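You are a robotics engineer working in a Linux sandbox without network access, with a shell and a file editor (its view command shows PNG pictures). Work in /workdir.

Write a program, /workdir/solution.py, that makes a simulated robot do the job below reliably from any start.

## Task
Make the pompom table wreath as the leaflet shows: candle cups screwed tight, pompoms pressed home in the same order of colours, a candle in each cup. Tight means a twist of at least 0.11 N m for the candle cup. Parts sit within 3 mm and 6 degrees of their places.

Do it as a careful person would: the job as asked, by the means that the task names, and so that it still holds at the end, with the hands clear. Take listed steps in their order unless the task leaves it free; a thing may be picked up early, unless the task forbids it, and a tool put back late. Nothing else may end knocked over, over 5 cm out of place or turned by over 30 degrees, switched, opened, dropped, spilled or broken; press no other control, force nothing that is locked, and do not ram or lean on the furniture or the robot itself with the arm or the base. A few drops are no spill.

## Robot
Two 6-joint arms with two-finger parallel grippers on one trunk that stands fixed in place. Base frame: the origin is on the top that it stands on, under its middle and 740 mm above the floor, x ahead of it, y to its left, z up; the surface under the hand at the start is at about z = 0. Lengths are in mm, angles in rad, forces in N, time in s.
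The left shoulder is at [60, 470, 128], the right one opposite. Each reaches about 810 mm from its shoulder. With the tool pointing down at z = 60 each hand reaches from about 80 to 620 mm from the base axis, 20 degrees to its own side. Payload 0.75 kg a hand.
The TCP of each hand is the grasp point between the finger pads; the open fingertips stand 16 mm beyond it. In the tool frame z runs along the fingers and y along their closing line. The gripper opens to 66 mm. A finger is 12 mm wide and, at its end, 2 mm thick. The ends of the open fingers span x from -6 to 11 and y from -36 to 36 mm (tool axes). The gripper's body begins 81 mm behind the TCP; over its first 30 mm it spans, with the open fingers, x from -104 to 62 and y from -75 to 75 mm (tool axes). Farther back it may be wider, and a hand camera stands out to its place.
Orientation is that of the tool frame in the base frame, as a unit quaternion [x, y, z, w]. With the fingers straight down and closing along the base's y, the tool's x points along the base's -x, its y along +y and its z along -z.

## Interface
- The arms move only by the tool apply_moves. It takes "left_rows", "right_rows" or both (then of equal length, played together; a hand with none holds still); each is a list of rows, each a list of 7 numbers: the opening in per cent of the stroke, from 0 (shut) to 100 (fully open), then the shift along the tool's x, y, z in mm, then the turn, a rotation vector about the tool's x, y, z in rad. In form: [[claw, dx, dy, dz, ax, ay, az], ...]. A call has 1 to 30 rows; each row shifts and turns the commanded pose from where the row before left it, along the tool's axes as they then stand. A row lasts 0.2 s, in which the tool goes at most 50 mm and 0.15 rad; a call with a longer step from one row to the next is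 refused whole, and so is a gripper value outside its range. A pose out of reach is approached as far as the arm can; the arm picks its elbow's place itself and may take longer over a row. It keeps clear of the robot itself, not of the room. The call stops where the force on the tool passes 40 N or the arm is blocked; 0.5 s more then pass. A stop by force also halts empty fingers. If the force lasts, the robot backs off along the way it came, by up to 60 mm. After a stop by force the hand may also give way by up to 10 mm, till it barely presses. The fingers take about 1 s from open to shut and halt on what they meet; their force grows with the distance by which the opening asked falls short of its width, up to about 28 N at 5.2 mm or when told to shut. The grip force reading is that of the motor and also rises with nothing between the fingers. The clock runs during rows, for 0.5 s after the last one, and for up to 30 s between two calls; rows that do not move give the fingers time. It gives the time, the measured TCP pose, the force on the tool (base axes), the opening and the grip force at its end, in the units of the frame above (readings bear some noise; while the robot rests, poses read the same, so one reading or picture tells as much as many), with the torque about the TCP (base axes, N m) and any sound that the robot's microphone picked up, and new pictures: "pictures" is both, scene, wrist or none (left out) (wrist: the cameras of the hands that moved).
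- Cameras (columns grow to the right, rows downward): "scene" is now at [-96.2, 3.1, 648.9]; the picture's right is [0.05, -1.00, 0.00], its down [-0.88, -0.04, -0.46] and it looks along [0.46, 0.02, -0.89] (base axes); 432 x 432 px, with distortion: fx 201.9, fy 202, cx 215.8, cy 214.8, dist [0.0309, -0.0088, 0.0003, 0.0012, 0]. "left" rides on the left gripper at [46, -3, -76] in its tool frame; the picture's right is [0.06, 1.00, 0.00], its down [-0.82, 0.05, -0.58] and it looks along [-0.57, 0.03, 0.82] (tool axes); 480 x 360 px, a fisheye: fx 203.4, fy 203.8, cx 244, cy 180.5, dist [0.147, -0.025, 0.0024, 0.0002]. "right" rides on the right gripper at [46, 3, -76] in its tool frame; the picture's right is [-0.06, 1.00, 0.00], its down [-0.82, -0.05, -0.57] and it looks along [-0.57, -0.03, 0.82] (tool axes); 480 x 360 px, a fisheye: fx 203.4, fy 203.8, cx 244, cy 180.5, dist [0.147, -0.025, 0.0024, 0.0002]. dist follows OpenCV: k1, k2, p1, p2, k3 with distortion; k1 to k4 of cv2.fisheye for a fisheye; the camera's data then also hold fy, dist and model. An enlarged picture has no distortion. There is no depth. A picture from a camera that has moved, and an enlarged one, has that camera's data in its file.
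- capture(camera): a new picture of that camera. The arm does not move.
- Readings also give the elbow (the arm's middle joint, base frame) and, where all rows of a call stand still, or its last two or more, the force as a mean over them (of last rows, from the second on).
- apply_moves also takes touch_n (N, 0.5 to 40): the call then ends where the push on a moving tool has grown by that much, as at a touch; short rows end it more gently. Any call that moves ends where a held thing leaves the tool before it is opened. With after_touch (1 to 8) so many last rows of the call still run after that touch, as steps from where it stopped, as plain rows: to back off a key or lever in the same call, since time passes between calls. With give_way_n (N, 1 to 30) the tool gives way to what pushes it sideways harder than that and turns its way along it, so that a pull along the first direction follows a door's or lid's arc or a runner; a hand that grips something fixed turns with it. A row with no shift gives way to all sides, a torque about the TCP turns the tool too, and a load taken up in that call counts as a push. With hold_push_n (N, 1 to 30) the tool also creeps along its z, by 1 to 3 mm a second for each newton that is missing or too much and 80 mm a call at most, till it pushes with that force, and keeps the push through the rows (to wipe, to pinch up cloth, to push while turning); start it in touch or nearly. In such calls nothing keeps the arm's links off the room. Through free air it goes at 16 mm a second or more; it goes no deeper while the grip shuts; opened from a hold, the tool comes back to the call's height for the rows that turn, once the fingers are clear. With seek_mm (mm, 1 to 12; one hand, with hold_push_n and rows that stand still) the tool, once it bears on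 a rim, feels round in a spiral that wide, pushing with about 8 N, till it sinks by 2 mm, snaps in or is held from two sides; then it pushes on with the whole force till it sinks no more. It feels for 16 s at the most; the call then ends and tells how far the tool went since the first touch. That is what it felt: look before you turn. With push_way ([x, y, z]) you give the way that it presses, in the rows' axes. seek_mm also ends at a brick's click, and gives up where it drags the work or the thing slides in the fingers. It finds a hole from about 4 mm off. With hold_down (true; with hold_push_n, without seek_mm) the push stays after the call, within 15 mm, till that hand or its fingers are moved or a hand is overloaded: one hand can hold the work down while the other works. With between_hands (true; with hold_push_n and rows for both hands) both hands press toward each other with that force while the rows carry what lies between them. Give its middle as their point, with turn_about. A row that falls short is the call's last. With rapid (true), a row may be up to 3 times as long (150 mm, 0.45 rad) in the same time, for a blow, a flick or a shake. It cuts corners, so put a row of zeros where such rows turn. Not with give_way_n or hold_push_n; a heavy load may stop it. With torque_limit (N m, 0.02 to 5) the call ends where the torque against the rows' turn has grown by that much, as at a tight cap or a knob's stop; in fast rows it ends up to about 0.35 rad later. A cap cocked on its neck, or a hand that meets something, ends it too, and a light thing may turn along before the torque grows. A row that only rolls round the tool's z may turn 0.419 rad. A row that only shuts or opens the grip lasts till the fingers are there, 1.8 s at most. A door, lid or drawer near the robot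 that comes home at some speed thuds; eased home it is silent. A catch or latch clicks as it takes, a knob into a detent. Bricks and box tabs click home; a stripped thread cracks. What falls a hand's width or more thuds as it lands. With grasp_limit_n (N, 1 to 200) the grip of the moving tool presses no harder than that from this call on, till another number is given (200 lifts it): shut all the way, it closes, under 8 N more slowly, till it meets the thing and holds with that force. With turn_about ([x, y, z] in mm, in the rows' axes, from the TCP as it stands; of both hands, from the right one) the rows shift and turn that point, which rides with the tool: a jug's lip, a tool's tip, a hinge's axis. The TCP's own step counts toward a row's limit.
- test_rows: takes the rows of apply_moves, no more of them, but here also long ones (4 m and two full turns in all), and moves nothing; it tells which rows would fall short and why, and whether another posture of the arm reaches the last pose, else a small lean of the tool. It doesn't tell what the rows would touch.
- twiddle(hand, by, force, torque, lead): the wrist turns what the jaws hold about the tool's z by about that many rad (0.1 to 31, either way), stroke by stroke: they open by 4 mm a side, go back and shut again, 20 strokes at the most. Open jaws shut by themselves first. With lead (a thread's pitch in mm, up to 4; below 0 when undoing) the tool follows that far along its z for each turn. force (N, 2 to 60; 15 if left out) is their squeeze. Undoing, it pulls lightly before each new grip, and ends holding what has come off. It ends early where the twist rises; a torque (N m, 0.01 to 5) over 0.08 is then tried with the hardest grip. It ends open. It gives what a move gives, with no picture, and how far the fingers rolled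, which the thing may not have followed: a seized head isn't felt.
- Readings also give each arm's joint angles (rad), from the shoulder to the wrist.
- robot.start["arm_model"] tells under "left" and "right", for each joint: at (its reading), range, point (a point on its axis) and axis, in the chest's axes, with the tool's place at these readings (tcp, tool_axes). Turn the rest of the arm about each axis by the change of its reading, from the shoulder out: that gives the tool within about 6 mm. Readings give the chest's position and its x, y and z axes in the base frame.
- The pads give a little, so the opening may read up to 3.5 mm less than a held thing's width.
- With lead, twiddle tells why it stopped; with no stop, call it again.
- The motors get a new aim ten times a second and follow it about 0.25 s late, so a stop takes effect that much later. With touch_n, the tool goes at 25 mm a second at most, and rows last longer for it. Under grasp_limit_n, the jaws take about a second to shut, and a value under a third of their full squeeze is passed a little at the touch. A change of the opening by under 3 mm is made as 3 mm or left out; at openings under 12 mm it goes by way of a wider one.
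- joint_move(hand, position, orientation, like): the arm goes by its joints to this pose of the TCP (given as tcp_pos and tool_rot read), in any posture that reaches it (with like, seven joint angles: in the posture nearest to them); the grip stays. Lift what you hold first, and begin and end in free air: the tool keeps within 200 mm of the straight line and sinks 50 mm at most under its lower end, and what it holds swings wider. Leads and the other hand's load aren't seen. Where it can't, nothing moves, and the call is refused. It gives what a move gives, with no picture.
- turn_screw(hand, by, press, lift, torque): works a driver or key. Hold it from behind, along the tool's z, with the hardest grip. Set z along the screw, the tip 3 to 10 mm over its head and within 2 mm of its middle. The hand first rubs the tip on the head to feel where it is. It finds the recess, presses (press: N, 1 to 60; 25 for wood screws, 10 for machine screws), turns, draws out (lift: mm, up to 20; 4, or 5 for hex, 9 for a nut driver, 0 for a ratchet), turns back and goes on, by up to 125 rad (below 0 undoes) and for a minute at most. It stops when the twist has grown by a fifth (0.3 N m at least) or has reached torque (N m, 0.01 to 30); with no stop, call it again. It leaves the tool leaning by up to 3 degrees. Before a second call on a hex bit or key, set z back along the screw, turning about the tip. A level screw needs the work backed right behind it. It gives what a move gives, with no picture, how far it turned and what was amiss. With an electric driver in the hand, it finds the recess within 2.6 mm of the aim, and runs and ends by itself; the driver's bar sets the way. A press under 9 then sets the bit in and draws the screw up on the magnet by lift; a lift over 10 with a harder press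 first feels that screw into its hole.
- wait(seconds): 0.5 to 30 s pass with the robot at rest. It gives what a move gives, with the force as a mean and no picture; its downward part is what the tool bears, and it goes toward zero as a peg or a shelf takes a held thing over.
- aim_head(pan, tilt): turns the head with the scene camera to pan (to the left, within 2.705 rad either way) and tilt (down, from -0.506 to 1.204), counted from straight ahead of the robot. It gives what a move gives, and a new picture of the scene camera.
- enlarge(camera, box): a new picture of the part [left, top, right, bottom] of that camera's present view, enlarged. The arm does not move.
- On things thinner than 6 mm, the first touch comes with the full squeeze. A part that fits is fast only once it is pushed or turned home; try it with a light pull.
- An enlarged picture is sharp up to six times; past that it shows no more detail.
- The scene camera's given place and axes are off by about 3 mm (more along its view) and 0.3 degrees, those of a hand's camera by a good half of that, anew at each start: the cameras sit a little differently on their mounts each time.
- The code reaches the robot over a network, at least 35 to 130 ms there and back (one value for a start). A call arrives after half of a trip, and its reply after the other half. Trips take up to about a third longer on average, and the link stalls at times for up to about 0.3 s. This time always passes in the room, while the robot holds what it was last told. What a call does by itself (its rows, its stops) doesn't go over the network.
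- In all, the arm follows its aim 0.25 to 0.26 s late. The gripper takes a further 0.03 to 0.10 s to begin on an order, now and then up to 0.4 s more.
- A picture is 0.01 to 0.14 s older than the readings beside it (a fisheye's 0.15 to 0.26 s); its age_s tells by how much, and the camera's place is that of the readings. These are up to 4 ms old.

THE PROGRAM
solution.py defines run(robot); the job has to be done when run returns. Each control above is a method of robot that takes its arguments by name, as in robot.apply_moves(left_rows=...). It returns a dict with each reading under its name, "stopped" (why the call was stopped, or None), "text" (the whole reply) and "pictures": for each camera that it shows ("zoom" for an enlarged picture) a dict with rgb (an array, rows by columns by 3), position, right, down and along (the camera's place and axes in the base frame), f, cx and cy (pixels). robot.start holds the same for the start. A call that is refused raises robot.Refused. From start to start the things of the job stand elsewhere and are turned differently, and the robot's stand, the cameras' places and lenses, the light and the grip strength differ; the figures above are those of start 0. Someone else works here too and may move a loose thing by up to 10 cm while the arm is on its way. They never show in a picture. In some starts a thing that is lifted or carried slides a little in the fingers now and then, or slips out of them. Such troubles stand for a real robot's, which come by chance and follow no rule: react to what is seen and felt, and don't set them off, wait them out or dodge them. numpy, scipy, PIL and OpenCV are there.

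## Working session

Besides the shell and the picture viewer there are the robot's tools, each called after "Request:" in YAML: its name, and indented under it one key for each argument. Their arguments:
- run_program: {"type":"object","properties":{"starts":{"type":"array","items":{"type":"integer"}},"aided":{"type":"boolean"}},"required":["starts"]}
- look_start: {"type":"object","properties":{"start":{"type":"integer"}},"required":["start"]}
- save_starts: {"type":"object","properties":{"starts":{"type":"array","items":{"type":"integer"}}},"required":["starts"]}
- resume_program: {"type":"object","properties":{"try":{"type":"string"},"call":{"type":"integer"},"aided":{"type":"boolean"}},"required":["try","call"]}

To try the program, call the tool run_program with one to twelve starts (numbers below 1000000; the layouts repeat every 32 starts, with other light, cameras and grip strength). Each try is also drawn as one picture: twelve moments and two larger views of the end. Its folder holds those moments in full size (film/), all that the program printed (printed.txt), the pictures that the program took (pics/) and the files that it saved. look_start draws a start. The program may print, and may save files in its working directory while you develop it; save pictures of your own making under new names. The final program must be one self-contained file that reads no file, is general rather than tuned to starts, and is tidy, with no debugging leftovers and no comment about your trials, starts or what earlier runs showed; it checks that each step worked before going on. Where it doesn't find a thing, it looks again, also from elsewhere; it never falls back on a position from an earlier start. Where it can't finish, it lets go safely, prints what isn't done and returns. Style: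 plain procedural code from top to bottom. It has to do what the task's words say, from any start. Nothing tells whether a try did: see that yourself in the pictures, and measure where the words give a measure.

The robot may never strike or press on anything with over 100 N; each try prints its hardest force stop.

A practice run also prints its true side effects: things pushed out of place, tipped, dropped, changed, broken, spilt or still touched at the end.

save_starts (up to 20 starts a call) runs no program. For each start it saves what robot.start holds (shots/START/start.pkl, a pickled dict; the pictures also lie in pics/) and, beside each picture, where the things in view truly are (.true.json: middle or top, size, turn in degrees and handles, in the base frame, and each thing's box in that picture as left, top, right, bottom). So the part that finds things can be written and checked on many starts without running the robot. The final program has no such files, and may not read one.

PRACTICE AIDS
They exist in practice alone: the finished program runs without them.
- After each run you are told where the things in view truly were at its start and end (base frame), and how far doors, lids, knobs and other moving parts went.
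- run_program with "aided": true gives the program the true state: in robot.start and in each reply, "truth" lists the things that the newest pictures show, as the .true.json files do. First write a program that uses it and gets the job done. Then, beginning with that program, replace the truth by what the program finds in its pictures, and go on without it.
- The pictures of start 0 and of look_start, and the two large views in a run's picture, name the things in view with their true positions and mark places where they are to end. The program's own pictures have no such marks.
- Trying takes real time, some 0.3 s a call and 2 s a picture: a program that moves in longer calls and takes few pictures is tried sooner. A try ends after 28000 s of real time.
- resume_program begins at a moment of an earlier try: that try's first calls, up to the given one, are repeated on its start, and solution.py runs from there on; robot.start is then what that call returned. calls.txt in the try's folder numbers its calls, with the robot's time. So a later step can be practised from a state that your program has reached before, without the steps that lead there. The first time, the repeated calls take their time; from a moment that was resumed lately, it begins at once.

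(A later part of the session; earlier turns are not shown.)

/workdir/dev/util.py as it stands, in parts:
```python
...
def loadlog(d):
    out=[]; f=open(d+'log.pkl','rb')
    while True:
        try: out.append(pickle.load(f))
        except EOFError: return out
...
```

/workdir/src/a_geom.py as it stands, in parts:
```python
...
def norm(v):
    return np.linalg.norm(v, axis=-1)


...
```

View /workdir/v/m.png

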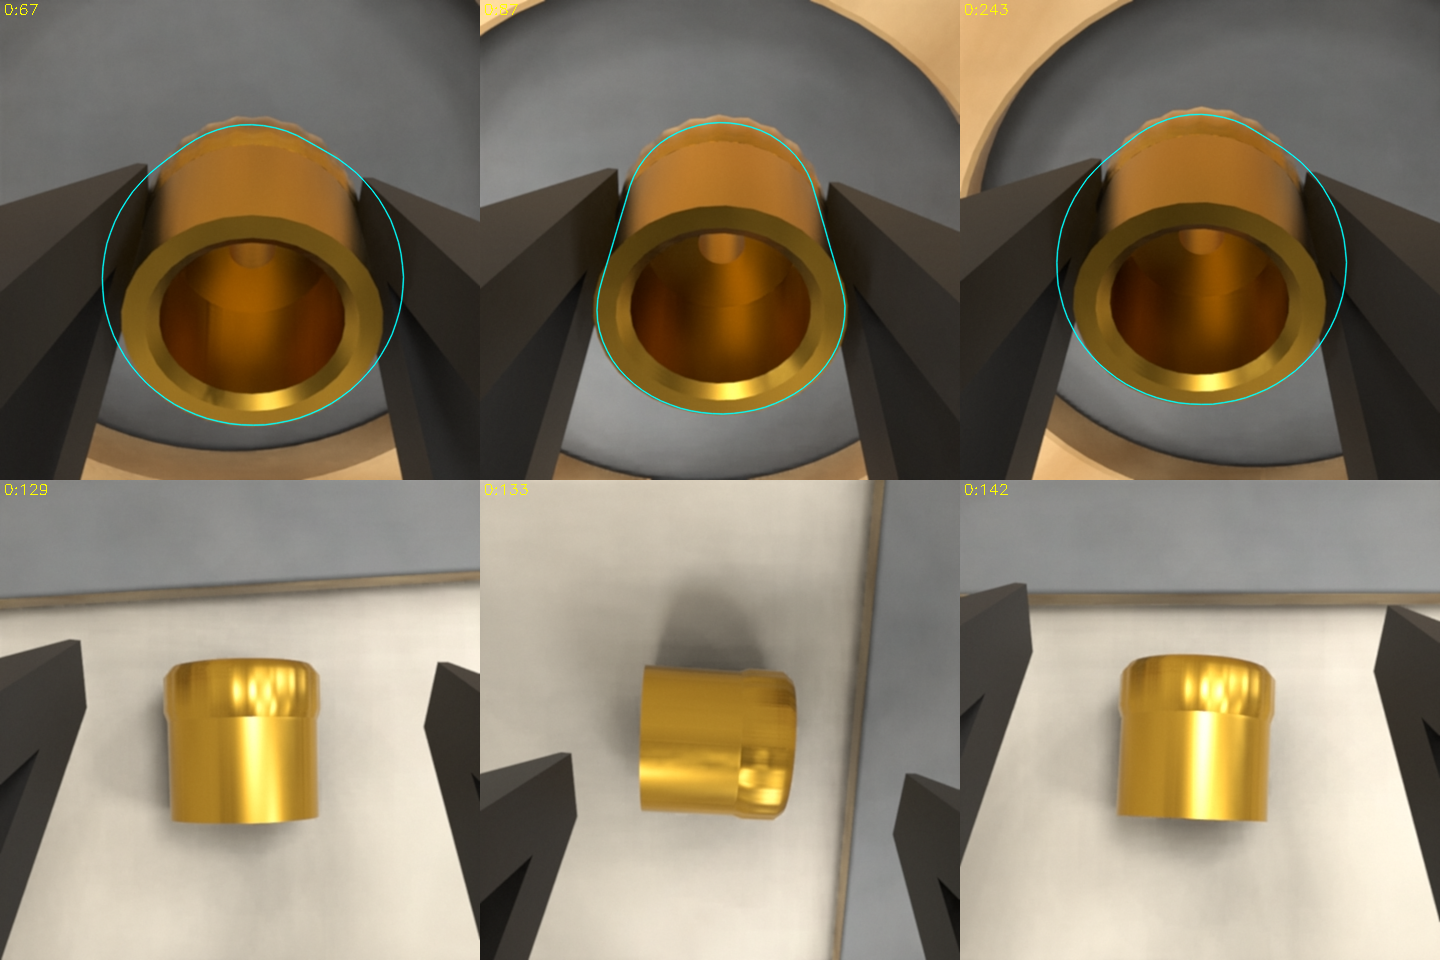

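```bash
cd /workdir && cat > dev/ringtrack.py <<'E'
import sys; sys.path.insert(0,'/workdir/dev')
from util import *
for run in sys.argv[1:]:
    log=loadlog('/workdir/runs/'+run+'/'); last={}; out=[]
    for n,name,kw,d,t in log:
        for th in d.get('truth') or []:
            if 'ring' in th['name'] or 'wreath' in th['name']:
                c=np.array(th['centre'])
                if th['name'] not in last or np.linalg.norm(c-last[th['name']][0])>8: out.append((last.get(th['name'],(0,0))[1],n,th['name'][:12],c.round().tolist(),th['yaw']))
                last[th['name']]=(c,n)
    print(run,out)
E
python dev/ringtrack.py 016_start{0,3,4,5,7,9,10,11,12,14,16,27}; python - <<'E'
import sys; sys.path.insert(0,'/workdir/dev')
from util import *
log=loadlog('/workdir/runs/016_start5/')
print([(t['name'],t['centre']) for t in log[0][3]['truth']][:40])
E
```

```text
016_start0 [(0, 0, 'wreath pompo', [511.0, 353.0, 30.0], 43.0), (0, 0, 'wreath pompo', [339.0, -399.0, 30.0], 43.0), (0, 0, 'wreath pompo', [269.0, 225.0, 42.0], -90.0), (0, 0, 'wreath pompo', [344.0, -185.0, 42.0], -90.0), (0, 0, 'wreath pompo', [419.0, 225.0, 42.0], -90.0), (0, 0, 'wreath pompo', [466.0, -306.0, 30.0], -132.0), (0, 0, 'wreath pompo', [479.0, 426.0, 30.0], -120.0), (0, 0, 'wreath pompo', [269.0, -185.0, 42.0], -90.0), (0, 1, 'wreath pompo', [511.0, 353.0, 30.0], 43.0), (1, 1, 'wreath pompo', [339.0, -399.0, 30.0], 43.0), (1, 1, 'wreath pompo', [269.0, 225.0, 42.0], -90.0), (1, 1, 'wreath pompo', [344.0, -185.0, 42.0], -90.0), (1, 1, 'wreath pompo', [419.0, 225.0, 42.0], -90.0), (1, 1, 'wreath pompo', [466.0, -306.0, 30.0], -132.0), (1, 1, 'wreath pompo', [479.0, 426.0, 30.0], -120.0), (1, 1, 'wreath pompo', [269.0, -185.0, 42.0], -90.0), (1, 2, 'wreath pompo', [511.0, 353.0, 30.0], 43.0), (2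, 2, 'wreath pompo', [339.0, -399.0, 30.0], 43.0), (2, 2, 'wreath pompo', [269.0, 225.0, 42.0], -90.0), (2, 2, 'wreath pompo', [344.0, -185.0, 42.0], -90.0), (2, 2, 'wreath pompo', [419.0, 225.0, 42.0], -90.0), (2, 2, 'wreath pompo', [466.0, -306.0, 30.0], -132.0), (2, 2, 'wreath pompo', [479.0, 426.0, 30.0], -120.0), (2, 2, 'wreath pompo', [269.0, -185.0, 42.0], -90.0), (2, 3, 'wreath pompo', [511.0, 353.0, 30.0], 43.0), (3, 3, 'wreath pompo', [339.0, -399.0, 30.0], 43.0), (3, 3, 'wreath pompo', [269.0, 225.0, 42.0], -90.0), (3, 3, 'wreath pompo', [344.0, -185.0, 42.0], -90.0), (3, 3, 'wreath pompo', [419.0, 225.0, 42.0], -90.0), (3, 3, 'wreath pompo', [466.0, -306.0, 30.0], -132.0), (3, 3, 'wreath pompo', [479.0, 426.0, 30.0], -120.0), (3, 3, 'wreath pompo', [269.0, -185.0, 42.0], -90.0), (3, 4, 'wreath pompo', [511.0, 353.0, 30.0], 43.0), (4, 4, 'wreath pompo', [339.0, -399.0, 30.0], 43.0), (4, 4, 'wreath pompo', [269.0, 225.0, 42.0], -90.0), (4, 4, 'wreath pompo', [344.0, -185.0, 42.0], -90.0), (4, 4, 'wreath pompo', [419.0, 225.0, 42.0], -90.0), (4, 4, 'wreath pompo', [466.0, -306.0, 30.0], -132.0), (4, 4, 'wreath pompo', [479.0, 426.0, 30.0], -120.0), (4, 4, 'wreath pompo', [269.0, -185.0, 42.0], -90.0), (4, 5, 'wreath pompo', [511.0, 353.0, 30.0], 43.0), (5, 5, 'wreath pompo', [339.0, -399.0, 30.0], 43.0), (5, 5, 'wreath pompo', [269.0, 225.0, 42.0], -90.0), (5, 5, 'wreath pompo', [344.0, -185.0, 42.0], -90.0), (5, 5, 'wreath pompo', [419.0, 225.0, 42.0], -90.0), (5, 5, 'wreath pompo', [466.0, -306.0, 30.0], -132.0), (5, 5, 'wreath pompo', [479.0, 426.0, 30.0], -120.0), (5, 5, 'wreath pompo', [269.0, -185.0, 42.0], -90.0), (5, 6, 'wreath pompo', [511.0, 353.0, 30.0], 43.0), (6, 6, 'wreath pompo', [339.0, -399.0, 30.0], 43.0), (6, 6, 'wreath pompo', [269.0, 225.0,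 42.0], -90.0), (6, 6, 'wreath pompo', [344.0, -185.0, 42.0], -90.0), (6, 6, 'wreath pompo', [419.0, 225.0, 42.0], -90.0), (6, 6, 'wreath pompo', [466.0, -306.0, 30.0], -132.0), (6, 6, 'wreath pompo', [479.0, 426.0, 30.0], -120.0), (6, 6, 'wreath pompo', [269.0, -185.0, 42.0], -90.0), (6, 7, 'wreath pompo', [511.0, 353.0, 30.0], 43.0), (7, 7, 'wreath pompo', [339.0, -399.0, 30.0], 43.0), (7, 7, 'wreath pompo', [269.0, 225.0, 42.0], -90.0), (7, 7, 'wreath pompo', [344.0, -185.0, 42.0], -90.0), (7, 7, 'wreath pompo', [419.0, 225.0, 42.0], -90.0), (7, 7, 'wreath pompo', [466.0, -306.0, 30.0], -132.0), (7, 7, 'wreath pompo', [479.0, 426.0, 30.0], -120.0), (7, 7, 'wreath pompo', [269.0, -185.0, 42.0], -90.0), (7, 8, 'wreath pompo', [511.0, 353.0, 30.0], 43.0), (8, 8, 'wreath pompo', [339.0, -399.0, 30.0], 43.0), (8, 8, 'wreath pompo', [269.0, 225.0, 42.0], -90.0), (8, 8, 'wreath pompo', [344.0, -185.0, 42.0], -90.0), (8, 8, 'wreath pompo', [419.0, 225.0, 42.0], -90.0), (8, 8, 'wreath pompo', [466.0, -306.0, 30.0], -132.0), (8, 8, 'wreath pompo', [479.0, 426.0, 30.0], -120.0), (8, 8, 'wreath pompo', [269.0, -185.0, 42.0], -90.0), (8, 9, 'wreath pompo', [511.0, 353.0, 30.0], 43.0), (9, 9, 'wreath pompo', [339.0, -399.0, 30.0], 43.0), (9, 9, 'wreath pompo', [269.0, 225.0, 42.0], -90.0), (9, 9, 'wreath pompo', [344.0, -185.0, 42.0], -90.0), (9, 9, 'wreath pompo', [419.0, 225.0, 42.0], -90.0), (9, 9, 'wreath pompo', [466.0, -306.0, 30.0], -132.0), (9, 9, 'wreath pompo', [479.0, 426.0, 30.0], -120.0), (9, 9, 'wreath pompo', [269.0, -185.0, 42.0], -90.0), (9, 10, 'wreath pompo', [511.0, 353.0, 30.0], 43.0), (10, 10, 'wreath pompo', [339.0, -399.0, 30.0], 43.0), (10, 10, 'wreath pompo', [269.0, 225.0, 42.0], -90.0), (10, 10, 'wreath pompo', [344.0, -185.0, 42.0], -90.0), (10, 10, 'wreath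 pompo', [419.0, 225.0, 42.0], -90.0), (10, 10, 'wreath pompo', [466.0, -306.0, 30.0], -132.0), (10, 10, 'wreath pompo', [479.0, 426.0, 30.0], -120.0), (10, 10, 'wreath pompo', [269.0, -185.0, 42.0], -90.0), (10, 11, 'wreath pompo', [511.0, 353.0, 30.0], 43.0), (11, 11, 'wreath pompo', [339.0, -399.0, 30.0], 43.0), (11, 11, 'wreath pompo', [269.0, 225.0, 42.0], -90.0), (11, 11, 'wreath pompo', [344.0, -185.0, 42.0], -90.0), (11, 11, 'wreath pompo', [419.0, 225.0, 42.0], -90.0), (11, 11, 'wreath pompo', [466.0, -306.0, 30.0], -132.0), (11, 11, 'wreath pompo', [479.0, 426.0, 30.0], -120.0), (11, 11, 'wreath pompo', [269.0, -185.0, 42.0], -90.0), (11, 12, 'wreath pompo', [511.0, 353.0, 30.0], 43.0), (12, 12, 'wreath pompo', [339.0, -399.0, 30.0], 43.0), (12, 12, 'wreath pompo', [269.0, 225.0, 42.0], -90.0), (12, 12, 'wreath pompo', [344.0, -185.0, 42.0], -90.0), (12, 12, 'wreath pompo', [419.0, 225.0, 42.0], -90.0), (12, 12, 'wreath pompo', [466.0, -306.0, 30.0], -132.0), (12, 12, 'wreath pompo', [479.0, 426.0, 30.0], -120.0), (12, 12, 'wreath pompo', [269.0, -185.0, 42.0], -90.0), (12, 13, 'wreath pompo', [511.0, 353.0, 30.0], 43.0), (13, 13, 'wreath pompo', [339.0, -399.0, 30.0], 43.0), (13, 13, 'wreath pompo', [269.0, 225.0, 42.0], -90.0), (13, 13, 'wreath pompo', [344.0, -185.0, 42.0], -90.0), (13, 13, 'wreath pompo', [419.0, 225.0, 42.0], -90.0), (13, 13, 'wreath pompo', [466.0, -306.0, 30.0], -132.0), (13, 13, 'wreath pompo', [479.0, 426.0, 30.0], -120.0), (13, 13, 'wreath pompo', [269.0, -185.0, 42.0], -90.0), (13, 14, 'wreath pompo', [511.0, 353.0, 30.0], 43.0), (14, 14, 'wreath pompo', [339.0, -399.0, 30.0], 43.0), (14, 14, 'wreath pompo', [269.0, 225.0, 42.0], -90.0), (14, 14, 'wreath pompo', [344.0, -185.0, 42.0], -90.0), (14, 14, 'wreath pompo', [419.0, 225.0, 42.0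], -90.0), (14, 14, 'wreath pompo', [466.0, -306.0, 30.0], -132.0), (14, 14, 'wreath pompo', [479.0, 426.0, 30.0], -120.0), (14, 14, 'wreath pompo', [269.0, -185.0, 42.0], -90.0), (14, 15, 'wreath pompo', [511.0, 353.0, 30.0], 43.0), (15, 15, 'wreath pompo', [339.0, -399.0, 30.0], 43.0), (15, 15, 'wreath pompo', [269.0, 225.0, 42.0], -90.0), (15, 15, 'wreath pompo', [344.0, -185.0, 42.0], -90.0), (15, 15, 'wreath pompo', [419.0, 225.0, 42.0], -90.0), (15, 15, 'wreath pompo', [466.0, -306.0, 30.0], -132.0), (15, 15, 'wreath pompo', [479.0, 426.0, 30.0], -120.0), (15, 15, 'wreath pompo', [269.0, -185.0, 42.0], -90.0), (15, 16, 'wreath pompo', [511.0, 353.0, 30.0], 43.0), (16, 16, 'wreath pompo', [339.0, -399.0, 30.0], 43.0), (16, 16, 'wreath pompo', [269.0, 225.0, 42.0], -90.0), (16, 16, 'wreath pompo', [344.0, -185.0, 42.0], -90.0), (16, 16, 'wreath pompo', [419.0, 225.0, 42.0], -90.0), (16, 16, 'wreath pompo', [466.0, -306.0, 30.0], -132.0), (16, 16, 'wreath pompo', [479.0, 426.0, 30.0], -120.0), (16, 16, 'wreath pompo', [269.0, -185.0, 42.0], -90.0), (16, 17, 'wreath pompo', [511.0, 353.0, 30.0], 43.0), (17, 17, 'wreath pompo', [339.0, -399.0, 30.0], 43.0), (17, 17, 'wreath pompo', [269.0, 225.0, 42.0], -90.0), (17, 17, 'wreath pompo', [344.0, -185.0, 42.0], -90.0), (17, 17, 'wreath pompo', [419.0, 225.0, 42.0], -90.0), (17, 17, 'wreath pompo', [466.0, -306.0, 30.0], -132.0), (17, 17, 'wreath pompo', [479.0, 426.0, 30.0], -120.0), (17, 17, 'wreath pompo', [269.0, -185.0, 42.0], -90.0), (17, 18, 'wreath pompo', [511.0, 353.0, 30.0], 43.0), (18, 18, 'wreath pompo', [339.0, -399.0, 30.0], 43.0), (18, 18, 'wreath pompo', [269.0, 225.0, 42.0], -90.0), (18, 18, 'wreath pompo', [344.0, -185.0, 42.0], -90.0), (18, 18, 'wreath pompo', [419.0, 225.0, 42.0], -90.0), (18, 18, 'wreath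 pompo', [466.0, -306.0, 30.0], -132.0), (18, 18, 'wreath pompo', [479.0, 426.0, 30.0], -120.0), (18, 18, 'wreath pompo', [269.0, -185.0, 42.0], -90.0), (18, 19, 'wreath pompo', [511.0, 353.0, 30.0], 43.0), (19, 19, 'wreath pompo', [339.0, -399.0, 30.0], 43.0), (19, 19, 'wreath pompo', [269.0, 225.0, 42.0], -90.0), (19, 19, 'wreath pompo', [344.0, -185.0, 42.0], -90.0), (19, 19, 'wreath pompo', [419.0, 225.0, 42.0], -90.0), (19, 19, 'wreath pompo', [466.0, -306.0, 30.0], -132.0), (19, 19, 'wreath pompo', [479.0, 426.0, 30.0], -120.0), (19, 19, 'wreath pompo', [269.0, -185.0, 42.0], -90.0), (19, 20, 'wreath pompo', [511.0, 353.0, 30.0], 43.0), (20, 20, 'wreath pompo', [339.0, -399.0, 30.0], 43.0), (20, 20, 'wreath pompo', [269.0, 225.0, 42.0], -90.0), (20, 20, 'wreath pompo', [344.0, -185.0, 42.0], -90.0), (20, 20, 'wreath pompo', [419.0, 225.0, 42.0], -90.0), (20, 20, 'wreath pompo', [466.0, -306.0, 30.0], -132.0), (20, 20, 'wreath pompo', [479.0, 426.0, 30.0], -120.0), (20, 20, 'wreath pompo', [269.0, -185.0, 42.0], -90.0), (20, 21, 'wreath pompo', [511.0, 353.0, 30.0], 43.0), (21, 21, 'wreath pompo', [339.0, -399.0, 30.0], 43.0), (21, 21, 'wreath pompo', [269.0, 225.0, 42.0], -90.0), (21, 21, 'wreath pompo', [344.0, -185.0, 42.0], -90.0), (21, 21, 'wreath pompo', [419.0, 225.0, 42.0], -90.0), (21, 21, 'wreath pompo', [466.0, -306.0, 30.0], -132.0), (21, 21, 'wreath pompo', [479.0, 426.0, 30.0], -120.0), (21, 21, 'wreath pompo', [269.0, -185.0, 42.0], -90.0), (21, 22, 'wreath pompo', [511.0, 353.0, 30.0], 43.0), (22, 22, 'wreath pompo', [339.0, -399.0, 30.0], 43.0), (22, 22, 'wreath pompo', [269.0, 225.0, 42.0], -90.0), (22, 22, 'wreath pompo', [344.0, -185.0, 42.0], -90.0), (22, 22, 'wreath pompo', [419.0, 225.0, 42.0], -90.0), (22, 22, 'wreath pompo', [466.0, -306.0,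 30.0], -132.0), (22, 22, 'wreath pompo', [479.0, 426.0, 30.0], -120.0), (22, 22, 'wreath pompo', [269.0, -185.0, 42.0], -90.0), (22, 23, 'wreath pompo', [511.0, 353.0, 30.0], 43.0), (23, 23, 'wreath pompo', [339.0, -399.0, 30.0], 43.0), (23, 23, 'wreath pompo', [269.0, 225.0, 42.0], -90.0), (23, 23, 'wreath pompo', [344.0, -185.0, 42.0], -90.0), (23, 23, 'wreath pompo', [419.0, 225.0, 42.0], -90.0), (23, 23, 'wreath pompo', [466.0, -306.0, 30.0], -132.0), (23, 23, 'wreath pompo', [479.0, 426.0, 30.0], -120.0), (23, 23, 'wreath pompo', [269.0, -185.0, 42.0], -90.0), (23, 24, 'wreath pompo', [511.0, 353.0, 30.0], 43.0), (24, 24, 'wreath pompo', [339.0, -399.0, 30.0], 43.0), (24, 24, 'wreath pompo', [269.0, 225.0, 42.0], -90.0), (24, 24, 'wreath pompo', [344.0, -185.0, 42.0], -90.0), (24, 24, 'wreath pompo', [419.0, 225.0, 42.0], -90.0), (24, 24, 'wreath pompo', [466.0, -306.0, 30.0], -132.0), (24, 24, 'wreath pompo', [479.0, 426.0, 30.0], -120.0), (24, 24, 'wreath pompo', [269.0, -185.0, 42.0], -90.0), (24, 25, 'wreath pompo', [511.0, 353.0, 30.0], 43.0), (25, 25, 'wreath pompo', [339.0, -399.0, 30.0], 43.0), (25, 25, 'wreath pompo', [269.0, 225.0, 42.0], -90.0), (25, 25, 'wreath pompo', [344.0, -185.0, 42.0], -90.0), (25, 25, 'wreath pompo', [419.0, 225.0, 42.0], -90.0), (25, 25, 'wreath pompo', [466.0, -306.0, 30.0], -132.0), (25, 25, 'wreath pompo', [479.0, 426.0, 30.0], -120.0), (25, 25, 'wreath pompo', [269.0, -185.0, 42.0], -90.0), (25, 26, 'wreath pompo', [511.0, 353.0, 30.0], 43.0), (26, 26, 'wreath pompo', [339.0, -399.0, 30.0], 43.0), (26, 26, 'wreath pompo', [269.0, 225.0, 42.0], -90.0), (26, 26, 'wreath pompo', [344.0, -185.0, 42.0], -90.0), (26, 26, 'wreath pompo', [419.0, 225.0, 42.0], -90.0), (26, 26, 'wreath pompo', [466.0, -306.0, 30.0], -132.0), (26, 26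, 'wreath pompo', [479.0, 426.0, 30.0], -120.0), (26, 26, 'wreath pompo', [269.0, -185.0, 42.0], -90.0), (26, 27, 'wreath pompo', [511.0, 353.0, 30.0], 43.0), (27, 27, 'wreath pompo', [339.0, -399.0, 30.0], 43.0), (27, 27, 'wreath pompo', [269.0, 225.0, 42.0], -90.0), (27, 27, 'wreath pompo', [344.0, -185.0, 42.0], -90.0), (27, 27, 'wreath pompo', [419.0, 225.0, 42.0], -90.0), (27, 27, 'wreath pompo', [466.0, -306.0, 30.0], -132.0), (27, 27, 'wreath pompo', [479.0, 426.0, 30.0], -120.0), (27, 27, 'wreath pompo', [269.0, -185.0, 42.0], -90.0), (27, 28, 'wreath pompo', [511.0, 353.0, 30.0], 43.0), (28, 28, 'wreath pompo', [339.0, -399.0, 30.0], 43.0), (28, 28, 'wreath pompo', [269.0, 225.0, 42.0], -90.0), (28, 28, 'wreath pompo', [344.0, -185.0, 42.0], -90.0), (28, 28, 'wreath pompo', [419.0, 225.0, 42.0], -90.0), (28, 28, 'wreath pompo', [466.0, -306.0, 30.0], -132.0), (28, 28, 'wreath pompo', [479.0, 426.0, 30.0], -120.0), (28, 28, 'wreath pompo', [269.0, -185.0, 42.0], -90.0), (28, 29, 'wreath pompo', [511.0, 353.0, 30.0], 43.0), (29, 29, 'wreath pompo', [339.0, -399.0, 30.0], 43.0), (29, 29, 'wreath pompo', [269.0, 225.0, 42.0], -90.0), (29, 29, 'wreath pompo', [344.0, -185.0, 42.0], -90.0), (29, 29, 'wreath pompo', [419.0, 225.0, 42.0], -90.0), (29, 29, 'wreath pompo', [466.0, -306.0, 30.0], -132.0), (29, 29, 'wreath pompo', [479.0, 426.0, 30.0], -120.0), (29, 29, 'wreath pompo', [269.0, -185.0, 42.0], -90.0), (29, 30, 'wreath pompo', [511.0, 353.0, 30.0], 43.0), (30, 30, 'wreath pompo', [339.0, -399.0, 30.0], 43.0), (30, 30, 'wreath pompo', [269.0, 225.0, 42.0], -90.0), (30, 30, 'wreath pompo', [344.0, -185.0, 42.0], -90.0), (30, 30, 'wreath pompo', [419.0, 225.0, 42.0], -90.0), (30, 30, 'wreath pompo', [466.0, -306.0, 30.0], -132.0), (30, 30, 'wreath pompo', [479.0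, 426.0, 30.0], -120.0), (30, 30, 'wreath pompo', [269.0, -185.0, 42.0], -90.0), (30, 31, 'wreath pompo', [511.0, 353.0, 30.0], 43.0), (31, 31, 'wreath pompo', [339.0, -399.0, 30.0], 43.0), (31, 31, 'wreath pompo', [269.0, 225.0, 42.0], -90.0), (31, 31, 'wreath pompo', [344.0, -185.0, 42.0], -90.0), (31, 31, 'wreath pompo', [419.0, 225.0, 42.0], -90.0), (31, 31, 'wreath pompo', [466.0, -306.0, 30.0], -132.0), (31, 31, 'wreath pompo', [479.0, 426.0, 30.0], -120.0), (31, 31, 'wreath pompo', [269.0, -185.0, 42.0], -90.0), (31, 32, 'wreath pompo', [511.0, 353.0, 30.0], 43.0), (32, 32, 'wreath pompo', [339.0, -399.0, 30.0], 43.0), (32, 32, 'wreath pompo', [269.0, 225.0, 42.0], -90.0), (32, 32, 'wreath pompo', [344.0, -185.0, 42.0], -90.0), (32, 32, 'wreath pompo', [419.0, 225.0, 42.0], -90.0), (32, 32, 'wreath pompo', [466.0, -306.0, 30.0], -132.0), (32, 32, 'wreath pompo', [479.0, 426.0, 30.0], -120.0), (32, 32, 'wreath pompo', [269.0, -185.0, 42.0], -90.0), (32, 33, 'wreath pompo', [511.0, 353.0, 30.0], 43.0), (33, 33, 'wreath pompo', [339.0, -399.0, 30.0], 43.0), (33, 33, 'wreath pompo', [269.0, 225.0, 42.0], -90.0), (33, 33, 'wreath pompo', [344.0, -185.0, 42.0], -90.0), (33, 33, 'wreath pompo', [419.0, 225.0, 42.0], -90.0), (33, 33, 'wreath pompo', [466.0, -306.0, 30.0], -132.0), (33, 33, 'wreath pompo', [479.0, 426.0, 30.0], -120.0), (33, 33, 'wreath pompo', [269.0, -185.0, 42.0], -90.0), (33, 34, 'wreath pompo', [511.0, 353.0, 30.0], 43.0),...
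< truncated lines 1-12 >
...83, 'wreath pompo', [337.0, -90.0, 46.0], -76.0), (483, 483, 'wreath pompo', [419.0, 225.0, 42.0], -90.0), (483, 483, 'wreath pompo', [272.0, -519.0, 18.0], 121.0), (483, 483, 'wreath pompo', [552.0, 293.0, 31.0], 14.0), (483, 483, 'wreath pompo', [383.0, -99.0, 61.0], -98.0), (483, 484, 'wreath pompo', [273.0, 64.0, 46.0], 89.0), (484, 484, 'wreath pompo', [491.0, -27.0, 46.0], -72.0), (484, 484, 'wreath pompo', [428.0, 127.0, 46.0], 159.0), (484, 484, 'wreath pompo', [337.0, -90.0, 46.0], -76.0), (484, 484, 'wreath pompo', [419.0, 225.0, 42.0], -90.0), (484, 484, 'wreath pompo', [272.0, -519.0, 18.0], 121.0), (484, 484, 'wreath pompo', [552.0, 293.0, 31.0], 14.0), (484, 484, 'wreath pompo', [382.0, -99.0, 60.0], -98.0), (484, 485, 'wreath pompo', [273.0, 64.0, 46.0], 89.0), (485, 485, 'wreath pompo', [491.0, -27.0, 46.0], -72.0), (485, 485, 'wreath pompo', [428.0, 127.0, 46.0], 159.0), (485, 485, 'wreath pompo', [337.0, -90.0, 46.0], -76.0), (485, 485, 'wreath pompo', [419.0, 225.0, 42.0], -90.0), (485, 485, 'wreath pompo', [272.0, -519.0, 18.0], 121.0), (485, 485, 'wreath pompo', [552.0, 293.0, 31.0], 14.0), (485, 485, 'wreath pompo', [381.0, -99.0, 60.0], -98.0), (485, 486, 'wreath pompo', [273.0, 64.0, 46.0], 89.0), (486, 486, 'wreath pompo', [491.0, -27.0, 46.0], -72.0), (486, 486, 'wreath pompo', [428.0, 127.0, 46.0], 159.0), (486, 486, 'wreath pompo', [337.0, -90.0, 46.0], -76.0), (486, 486, 'wreath pompo', [419.0, 225.0, 42.0], -90.0), (486, 486, 'wreath pompo', [272.0, -519.0, 18.0], 121.0), (486, 486, 'wreath pompo', [552.0, 293.0, 31.0], 14.0), (486, 486, 'wreath pompo', [382.0, -99.0, 51.0], -98.0), (486, 487, 'wreath pompo', [273.0, 64.0, 46.0], 89.0), (487, 487, 'wreath pompo', [491.0, -27.0, 46.0], -72.0), (487, 487, 'wreath pompo',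 [428.0, 127.0, 46.0], 159.0), (487, 487, 'wreath pompo', [337.0, -90.0, 46.0], -76.0), (487, 487, 'wreath pompo', [419.0, 225.0, 42.0], -90.0), (487, 487, 'wreath pompo', [272.0, -519.0, 18.0], 121.0), (487, 487, 'wreath pompo', [552.0, 293.0, 31.0], 14.0), (487, 487, 'wreath pompo', [382.0, -99.0, 47.0], -98.0), (487, 488, 'wreath pompo', [273.0, 64.0, 46.0], 89.0), (488, 488, 'wreath pompo', [491.0, -27.0, 46.0], -72.0), (488, 488, 'wreath pompo', [428.0, 127.0, 46.0], 159.0), (488, 488, 'wreath pompo', [337.0, -90.0, 46.0], -76.0), (488, 488, 'wreath pompo', [419.0, 225.0, 42.0], -90.0), (488, 488, 'wreath pompo', [272.0, -519.0, 18.0], 121.0), (488, 488, 'wreath pompo', [552.0, 293.0, 31.0], 14.0), (488, 488, 'wreath pompo', [381.0, -99.0, 47.0], -97.0), (488, 489, 'wreath pompo', [273.0, 64.0, 46.0], 89.0), (489, 489, 'wreath pompo', [491.0, -27.0, 46.0], -72.0), (489, 489, 'wreath pompo', [428.0, 127.0, 46.0], 159.0), (489, 489, 'wreath pompo', [337.0, -90.0, 46.0], -76.0), (489, 489, 'wreath pompo', [419.0, 225.0, 42.0], -90.0), (489, 489, 'wreath pompo', [272.0, -519.0, 18.0], 121.0), (489, 489, 'wreath pompo', [552.0, 293.0, 31.0], 14.0), (489, 489, 'wreath pompo', [381.0, -99.0, 47.0], -97.0), (489, 490, 'wreath pompo', [273.0, 64.0, 46.0], 89.0), (490, 490, 'wreath pompo', [491.0, -27.0, 46.0], -72.0), (490, 490, 'wreath pompo', [428.0, 127.0, 46.0], 159.0), (490, 490, 'wreath pompo', [337.0, -90.0, 46.0], -76.0), (490, 490, 'wreath pompo', [419.0, 225.0, 42.0], -90.0), (490, 490, 'wreath pompo', [272.0, -519.0, 18.0], 121.0), (490, 490, 'wreath pompo', [552.0, 293.0, 31.0], 14.0), (490, 490, 'wreath pompo', [381.0, -99.0, 47.0], -97.0), (490, 491, 'wreath pompo', [273.0, 64.0, 46.0], 89.0), (491, 491, 'wreath pompo', [491.0, -27.0, 46.0], -72.0), (491, 491,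 'wreath pompo', [428.0, 127.0, 46.0], 159.0), (491, 491, 'wreath pompo', [337.0, -90.0, 46.0], -76.0), (491, 491, 'wreath pompo', [419.0, 225.0, 42.0], -90.0), (491, 491, 'wreath pompo', [272.0, -519.0, 18.0], 121.0), (491, 491, 'wreath pompo', [552.0, 293.0, 31.0], 14.0), (491, 491, 'wreath pompo', [381.0, -99.0, 47.0], -97.0), (491, 492, 'wreath pompo', [273.0, 64.0, 46.0], 89.0), (492, 492, 'wreath pompo', [491.0, -27.0, 46.0], -72.0), (492, 492, 'wreath pompo', [428.0, 127.0, 46.0], 159.0), (492, 492, 'wreath pompo', [337.0, -90.0, 46.0], -76.0), (492, 492, 'wreath pompo', [419.0, 225.0, 42.0], -90.0), (492, 492, 'wreath pompo', [272.0, -519.0, 18.0], 121.0), (492, 492, 'wreath pompo', [552.0, 293.0, 31.0], 14.0), (492, 492, 'wreath pompo', [382.0, -99.0, 47.0], -97.0), (492, 493, 'wreath pompo', [273.0, 64.0, 46.0], 89.0), (493, 493, 'wreath pompo', [491.0, -27.0, 46.0], -72.0), (493, 493, 'wreath pompo', [428.0, 127.0, 46.0], 159.0), (493, 493, 'wreath pompo', [337.0, -90.0, 46.0], -76.0), (493, 493, 'wreath pompo', [419.0, 225.0, 42.0], -90.0), (493, 493, 'wreath pompo', [272.0, -519.0, 18.0], 121.0), (493, 493, 'wreath pompo', [552.0, 293.0, 31.0], 14.0), (493, 493, 'wreath pompo', [382.0, -99.0, 46.0], -97.0), (493, 494, 'wreath pompo', [273.0, 64.0, 46.0], 89.0), (494, 494, 'wreath pompo', [491.0, -27.0, 46.0], -72.0), (494, 494, 'wreath pompo', [428.0, 127.0, 46.0], 159.0), (494, 494, 'wreath pompo', [337.0, -90.0, 46.0], -76.0), (494, 494, 'wreath pompo', [419.0, 225.0, 42.0], -90.0), (494, 494, 'wreath pompo', [272.0, -519.0, 18.0], 121.0), (494, 494, 'wreath pompo', [552.0, 293.0, 31.0], 14.0), (494, 494, 'wreath pompo', [382.0, -99.0, 46.0], -97.0), (494, 495, 'wreath pompo', [273.0, 64.0, 46.0], 89.0), (495, 495, 'wreath pompo', [491.0, -27.0, 46.0], -72.0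), (495, 495, 'wreath pompo', [428.0, 127.0, 46.0], 159.0), (495, 495, 'wreath pompo', [337.0, -90.0, 46.0], -76.0), (495, 495, 'wreath pompo', [419.0, 225.0, 42.0], -90.0), (495, 495, 'wreath pompo', [272.0, -519.0, 18.0], 121.0), (495, 495, 'wreath pompo', [552.0, 293.0, 31.0], 14.0), (495, 495, 'wreath pompo', [382.0, -99.0, 46.0], -97.0), (495, 496, 'wreath pompo', [273.0, 64.0, 46.0], 89.0), (496, 496, 'wreath pompo', [491.0, -27.0, 46.0], -72.0), (496, 496, 'wreath pompo', [428.0, 127.0, 46.0], 159.0), (496, 496, 'wreath pompo', [337.0, -90.0, 46.0], -76.0), (496, 496, 'wreath pompo', [419.0, 225.0, 42.0], -90.0), (496, 496, 'wreath pompo', [272.0, -519.0, 18.0], 121.0), (496, 496, 'wreath pompo', [552.0, 293.0, 31.0], 14.0), (496, 496, 'wreath pompo', [382.0, -99.0, 46.0], -97.0), (496, 497, 'wreath pompo', [273.0, 64.0, 46.0], 89.0), (497, 497, 'wreath pompo', [491.0, -27.0, 46.0], -72.0), (497, 497, 'wreath pompo', [428.0, 127.0, 46.0], 159.0), (497, 497, 'wreath pompo', [337.0, -90.0, 46.0], -76.0), (497, 497, 'wreath pompo', [419.0, 225.0, 42.0], -90.0), (497, 497, 'wreath pompo', [272.0, -519.0, 18.0], 121.0), (497, 497, 'wreath pompo', [552.0, 293.0, 31.0], 14.0), (497, 497, 'wreath pompo', [382.0, -99.0, 46.0], -97.0), (497, 498, 'wreath pompo', [273.0, 64.0, 46.0], 89.0), (498, 498, 'wreath pompo', [491.0, -27.0, 46.0], -72.0), (498, 498, 'wreath pompo', [428.0, 127.0, 46.0], 159.0), (498, 498, 'wreath pompo', [337.0, -90.0, 46.0], -76.0), (498, 498, 'wreath pompo', [419.0, 225.0, 42.0], -90.0), (498, 498, 'wreath pompo', [272.0, -519.0, 18.0], 121.0), (498, 498, 'wreath pompo', [552.0, 293.0, 31.0], 14.0), (498, 498, 'wreath pompo', [382.0, -99.0, 46.0], -97.0), (498, 499, 'wreath pompo', [273.0, 64.0, 46.0], 89.0), (499, 499, 'wreath pompo', [491.0, -27.0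, 46.0], -72.0), (499, 499, 'wreath pompo', [428.0, 127.0, 46.0], 159.0), (499, 499, 'wreath pompo', [337.0, -90.0, 46.0], -76.0), (499, 499, 'wreath pompo', [419.0, 225.0, 42.0], -90.0), (499, 499, 'wreath pompo', [272.0, -519.0, 18.0], 121.0), (499, 499, 'wreath pompo', [552.0, 293.0, 31.0], 14.0), (499, 499, 'wreath pompo', [382.0, -99.0, 46.0], -97.0), (499, 500, 'wreath pompo', [273.0, 64.0, 46.0], 89.0), (500, 500, 'wreath pompo', [491.0, -27.0, 46.0], -72.0), (500, 500, 'wreath pompo', [428.0, 127.0, 46.0], 159.0), (500, 500, 'wreath pompo', [337.0, -90.0, 46.0], -76.0), (500, 500, 'wreath pompo', [419.0, 225.0, 42.0], -90.0), (500, 500, 'wreath pompo', [272.0, -519.0, 18.0], 121.0), (500, 500, 'wreath pompo', [552.0, 293.0, 31.0], 14.0), (500, 500, 'wreath pompo', [382.0, -99.0, 46.0], -97.0), (500, 501, 'wreath pompo', [273.0, 64.0, 46.0], 89.0), (501, 501, 'wreath pompo', [491.0, -27.0, 46.0], -72.0), (501, 501, 'wreath pompo', [428.0, 127.0, 46.0], 159.0), (501, 501, 'wreath pompo', [337.0, -90.0, 46.0], -76.0), (501, 501, 'wreath pompo', [419.0, 225.0, 42.0], -90.0), (501, 501, 'wreath pompo', [272.0, -519.0, 18.0], 121.0), (501, 501, 'wreath pompo', [552.0, 293.0, 31.0], 14.0), (501, 501, 'wreath pompo', [382.0, -99.0, 46.0], -97.0), (501, 502, 'wreath pompo', [273.0, 64.0, 46.0], 89.0), (502, 502, 'wreath pompo', [491.0, -27.0, 46.0], -72.0), (502, 502, 'wreath pompo', [428.0, 127.0, 46.0], 159.0), (502, 502, 'wreath pompo', [337.0, -90.0, 46.0], -76.0), (502, 502, 'wreath pompo', [419.0, 226.0, 43.0], -89.0), (502, 502, 'wreath pompo', [272.0, -519.0, 18.0], 121.0), (502, 502, 'wreath pompo', [552.0, 293.0, 31.0], 14.0), (502, 502, 'wreath pompo', [382.0, -99.0, 46.0], -97.0), (502, 503, 'wreath pompo', [273.0, 64.0, 46.0], 89.0), (503, 503, 'wreath pompo',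 [491.0, -27.0, 46.0], -72.0), (503, 503, 'wreath pompo', [428.0, 127.0, 46.0], 159.0), (503, 503, 'wreath pompo', [337.0, -90.0, 46.0], -76.0), (503, 503, 'wreath pompo', [417.0, 226.0, 67.0], -89.0), (503, 503, 'wreath pompo', [272.0, -519.0, 18.0], 121.0), (503, 503, 'wreath pompo', [552.0, 293.0, 31.0], 14.0), (503, 503, 'wreath pompo', [382.0, -99.0, 46.0], -97.0), (503, 504, 'wreath pompo', [273.0, 64.0, 46.0], 89.0), (504, 504, 'wreath pompo', [491.0, -27.0, 46.0], -72.0), (504, 504, 'wreath pompo', [428.0, 127.0, 46.0], 159.0), (504, 504, 'wreath pompo', [337.0, -90.0, 46.0], -76.0), (504, 504, 'wreath pompo', [416.0, 227.0, 100.0], -90.0), (504, 504, 'wreath pompo', [272.0, -519.0, 18.0], 121.0), (504, 504, 'wreath pompo', [552.0, 293.0, 31.0], 14.0), (504, 504, 'wreath pompo', [382.0, -99.0, 46.0], -97.0), (504, 505, 'wreath pompo', [273.0, 64.0, 46.0], 89.0), (505, 505, 'wreath pompo', [491.0, -27.0, 46.0], -72.0), (505, 505, 'wreath pompo', [428.0, 127.0, 46.0], 159.0), (505, 505, 'wreath pompo', [337.0, -90.0, 46.0], -76.0), (505, 505, 'wreath pompo', [327.0, 24.0, 127.0], -7.0), (505, 505, 'wreath pompo', [272.0, -519.0, 18.0], 121.0), (505, 505, 'wreath pompo', [552.0, 293.0, 31.0], 14.0), (505, 505, 'wreath pompo', [382.0, -99.0, 46.0], -97.0), (505, 506, 'wreath pompo', [273.0, 64.0, 46.0], 89.0), (506, 506, 'wreath pompo', [491.0, -27.0, 46.0], -72.0), (506, 506, 'wreath pompo', [428.0, 127.0, 46.0], 159.0), (506, 506, 'wreath pompo', [337.0, -90.0, 46.0], -76.0), (506, 506, 'wreath pompo', [327.0, 24.0, 127.0], -7.0), (506, 506, 'wreath pompo', [272.0, -519.0, 18.0], 121.0), (506, 506, 'wreath pompo', [552.0, 293.0, 31.0], 14.0), (506, 506, 'wreath pompo', [382.0, -99.0, 46.0], -97.0), (506, 507, 'wreath pompo', [273.0, 64.0, 46.0], 89.0), (507, 507, 'wreath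 pompo', [491.0, -27.0, 46.0], -72.0), (507, 507, 'wreath pompo', [428.0, 127.0, 46.0], 159.0), (507, 507, 'wreath pompo', [337.0, -90.0, 46.0], -76.0), (507, 507, 'wreath pompo', [381.0, 136.0, 79.0], -7.0), (507, 507, 'wreath pompo', [272.0, -519.0, 18.0], 121.0), (507, 507, 'wreath pompo', [552.0, 293.0, 31.0], 14.0), (507, 507, 'wreath pompo', [382.0, -99.0, 46.0], -97.0), (507, 508, 'wreath pompo', [273.0, 64.0, 46.0], 89.0), (508, 508, 'wreath pompo', [491.0, -27.0, 46.0], -72.0), (508, 508, 'wreath pompo', [428.0, 127.0, 46.0], 159.0), (508, 508, 'wreath pompo', [337.0, -90.0, 46.0], -76.0), (508, 508, 'wreath pompo', [381.0, 136.0, 78.0], -7.0), (508, 508, 'wreath pompo', [272.0, -519.0, 18.0], 121.0), (508, 508, 'wreath pompo', [552.0, 293.0, 31.0], 14.0), (508, 508, 'wreath pompo', [382.0, -99.0, 46.0], -97.0), (508, 509, 'wreath pompo', [273.0, 64.0, 46.0], 89.0), (509, 509, 'wreath pompo', [491.0, -27.0, 46.0], -72.0), (509, 509, 'wreath pompo', [428.0, 127.0, 46.0], 159.0), (509, 509, 'wreath pompo', [337.0, -90.0, 46.0], -76.0), (509, 509, 'wreath pompo', [381.0, 136.0, 78.0], -7.0), (509, 509, 'wreath pompo', [272.0, -519.0, 18.0], 121.0), (509, 509, 'wreath pompo', [552.0, 293.0, 31.0], 14.0), (509, 509, 'wreath pompo', [382.0, -99.0, 46.0], -97.0), (509, 510, 'wreath pompo', [273.0, 64.0, 46.0], 89.0), (510, 510, 'wreath pompo', [491.0, -27.0, 46.0], -72.0), (510, 510, 'wreath pompo', [428.0, 127.0, 46.0], 159.0), (510, 510, 'wreath pompo', [337.0, -90.0, 46.0], -76.0), (510, 510, 'wreath pompo', [381.0, 135.0, 61.0], -8.0), (510, 510, 'wreath pompo', [272.0, -519.0, 18.0], 121.0), (510, 510, 'wreath pompo', [552.0, 293.0, 31.0], 14.0), (510, 510, 'wreath pompo', [382.0, -99.0, 46.0], -97.0), (510, 511, 'wreath pompo', [273.0, 64.0, 46.0], 89.0), (511, 511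, 'wreath pompo', [491.0, -27.0, 46.0], -72.0), (511, 511, 'wreath pompo', [428.0, 127.0, 46.0], 159.0), (511, 511, 'wreath pompo', [337.0, -90.0, 46.0], -76.0), (511, 511, 'wreath pompo', [382.0, 135.0, 61.0], -8.0), (511, 511, 'wreath pompo', [272.0, -519.0, 18.0], 121.0), (511, 511, 'wreath pompo', [552.0, 293.0, 31.0], 14.0), (511, 511, 'wreath pompo', [382.0, -99.0, 46.0], -97.0), (511, 512, 'wreath pompo', [273.0, 64.0, 46.0], 89.0), (512, 512, 'wreath pompo', [491.0, -27.0, 46.0], -72.0), (512, 512, 'wreath pompo', [428.0, 127.0, 46.0], 159.0), (512, 512, 'wreath pompo', [337.0, -90.0, 46.0], -76.0), (512, 512, 'wreath pompo', [382.0, 135.0, 61.0], -8.0), (512, 512, 'wreath pompo', [272.0, -519.0, 18.0], 121.0), (512, 512, 'wreath pompo', [552.0, 293.0, 31.0], 14.0), (512, 512, 'wreath pompo', [382.0, -99.0, 46.0], -97.0), (512, 513, 'wreath pompo', [273.0, 64.0, 46.0], 89.0), (513, 513, 'wreath pompo', [491.0, -27.0, 46.0], -72.0), (513, 513, 'wreath pompo', [428.0, 127.0, 46.0], 159.0), (513, 513, 'wreath pompo', [337.0, -90.0, 46.0], -76.0), (513, 513, 'wreath pompo', [381.0, 137.0, 54.0], -7.0), (513, 513, 'wreath pompo', [272.0, -519.0, 18.0], 121.0), (513, 513, 'wreath pompo', [552.0, 293.0, 31.0], 14.0), (513, 513, 'wreath pompo', [382.0, -99.0, 46.0], -97.0), (513, 514, 'wreath pompo', [273.0, 64.0, 46.0], 89.0), (514, 514, 'wreath pompo', [491.0, -27.0, 46.0], -72.0), (514, 514, 'wreath pompo', [428.0, 127.0, 46.0], 159.0), (514, 514, 'wreath pompo', [337.0, -90.0, 46.0], -76.0), (514, 514, 'wreath pompo', [382.0, 137.0, 48.0], -7.0), (514, 514, 'wreath pompo', [272.0, -519.0, 18.0], 121.0), (514, 514, 'wreath pompo', [552.0, 293.0, 31.0], 14.0), (514, 514, 'wreath pompo', [382.0, -99.0, 46.0], -97.0)]
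[('battery candle', [294.0, 385.0, 72.0]), ('battery candle', [394.0, 385.0, 72.0]), ('battery candle', [294.0, -345.0, 72.0]), ('battery candle', [394.0, -345.0, 72.0]), ('candle cup', [474.0, 438.0, 25.0]), ('candle cup', [483.0, 204.0, 25.0]), ('candle cup', [504.0, -185.0, 25.0]), ('candle cup', [505.0, -370.0, 25.0]), ('wreath pompom', [527.0, 281.0, 31.0]), ('wreath pompom', [261.0, -413.0, 31.0]), ('wreath pompom', [269.0, 225.0, 42.0]), ('wreath pompom', [344.0, -185.0, 42.0]), ('wreath pompom', [419.0, 225.0, 42.0]), ('wreath pompom', [437.0, -488.0, 18.0]), ('wreath pompom', [439.0, 354.0, 30.0]), ('wreath pompom', [269.0, -185.0, 42.0])]
```

```bash
cd /workdir && for s in 0 3 12 27; do grep "feel\|DELIVER\|\] in " runs/016_start$s/dbg.txt | grep -A4 "DELIVER.*cup" | grep -v "^--" | sed -e 's/, /,/g' | awk '/DELIVER/{printf "\n%s %s %s %s:",$1,$3,$4,$5; next}{printf " %s",$3}'; done; echo; grep -l "DELIVER.*candle" runs/*/dbg.txt
```

```text
[87] left cup 2: [0.04,0.99,-6.98] [0.01,1.06,-7.03]
[360] left cup 6: [0.57,-0.09,-3.5] [-1.95,0.09,-1.77] [-1.87,0.83,-1.85] [0.74,-0.49,-4.07]
[374] left cup 6: [-1.31,-0.39,-1.91] [-1.69,0.4,-1.8] [-1.05,-0.86,-1.87] [-1.35,-0.95,-1.75]
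[408] right cup 10: [0.13,-0.78,-6.49] [-0.01,-0.7,-6.58]
[453] right cup 14: [0.52,-0.28,-6.36] [0.62,-0.09,-6.5]
[502] left green 3: [0.33,-1.62,0.61]
[73] left cup 2: [0.46,0.44,-6.26] [0.4,0.5,-6.44]
[135] left cup 6: [0.8,0.36,-6.77] [0.82,0.39,-6.69]
[187] right cup 10: [0.46,0.3,-2.84] [-0.02,-0.68,-2.15] [-0.36,-0.55,-4.51] [-0.09,-1.03,-7.28]
[235] right cup 14: [0.09,-0.96,-6.02] [0.23,-0.84,-6.1]
[292] left green 3: [0.32,0.72,-8.92]
[63] left cup 2: [0.3,0.81,-2.77] [-0.54,1.98,-7.08] [-0.41,1.82,-7.24]
[112] left cup 6: [-0.52,-0.84,-5.68] [-1.47,0.38,-7.42]
[161] right cup 10: [2.0,-1.7,-0.41] [0.04,-0.81,-6.3] [0.19,-0.73,-6.41]
[221] right cup 14: [0.66,-0.35,-7.13] [0.66,-0.33,-7.21]
[288] left green 3: [0.5,0.4,-8.46]
[63] left cup 2: [-0.17,1.53,-6.67] [0.02,1.31,-6.76]
[112] left cup 6: [1.05,1.14,-6.65] [1.04,0.97,-6.67]
[158] right cup 10: [0.51,-0.61,-6.48] [0.45,-0.36,-6.51]
[272] right cup 14: [0.93,-0.03,-6.95] [1.06,0.17,-6.82]
[328] left green 3: [0.55,0.69,-8.5]
runs/015_start1/dbg.txt
```

```bash
cd /workdir && rm dev/ringtrack.py; python - <<'E' | cut -c1-220 | head -20
import sys; sys.path.insert(0,'/workdir/dev')
from util import *
log=loadlog('/workdir/runs/016_start5/')
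print({t['name'] for e in log for t in e[3].get('truth') or []})
E
grep -n "ring match\|TROUBLE" runs/016_start5/dbg.txt | head -5 | cut -c1-140;  grep -n "ring match\|TROUBLE" runs/016_start11/dbg.txt | head -5| cut -c1-140; ls runs/016_start5/film | head -20
```

```text
{'battery candle', 'candle cup', 'wreath pompom'}
3:[20] ring match 11.995 [378.25, 16.11, 0.0] [378.15, 16.06, 0.0]
68:[146] TROUBLE the place for the silver part isn't where it was
69:[161] ring match 7.908 [265.83, -25.36, 0.02] [376.71, 14.56, -0.02]
70:[161] ring match 8.958 [265.83, -25.36, 0.02] [265.83, -25.36, 0.02]
166:[336] TROUBLE the place for the green part isn't where it was
3:[20] ring match 11.995 [387.68, 20.25, -0.0] [387.56, 20.28, -0.0]
105:[208] TROUBLE the place for the red part isn't where it was
106:[223] ring match 10.961 [386.09, 19.05, -0.02] [385.74, 19.08, -0.02]
112:[237] TROUBLE the place for the red part isn't where it was
113:[252] ring match 10.97 [386.17, 19.12, -0.02] [385.76, 19.25, -0.02]
00_0s.png
01_34s.png
02_61s.png
03_98s.png
04_143s.png
05_179s.png
06_253s.png
07_313s.png
08_435s.png
09_599s.png
10_672s.png
11_764s.png
```

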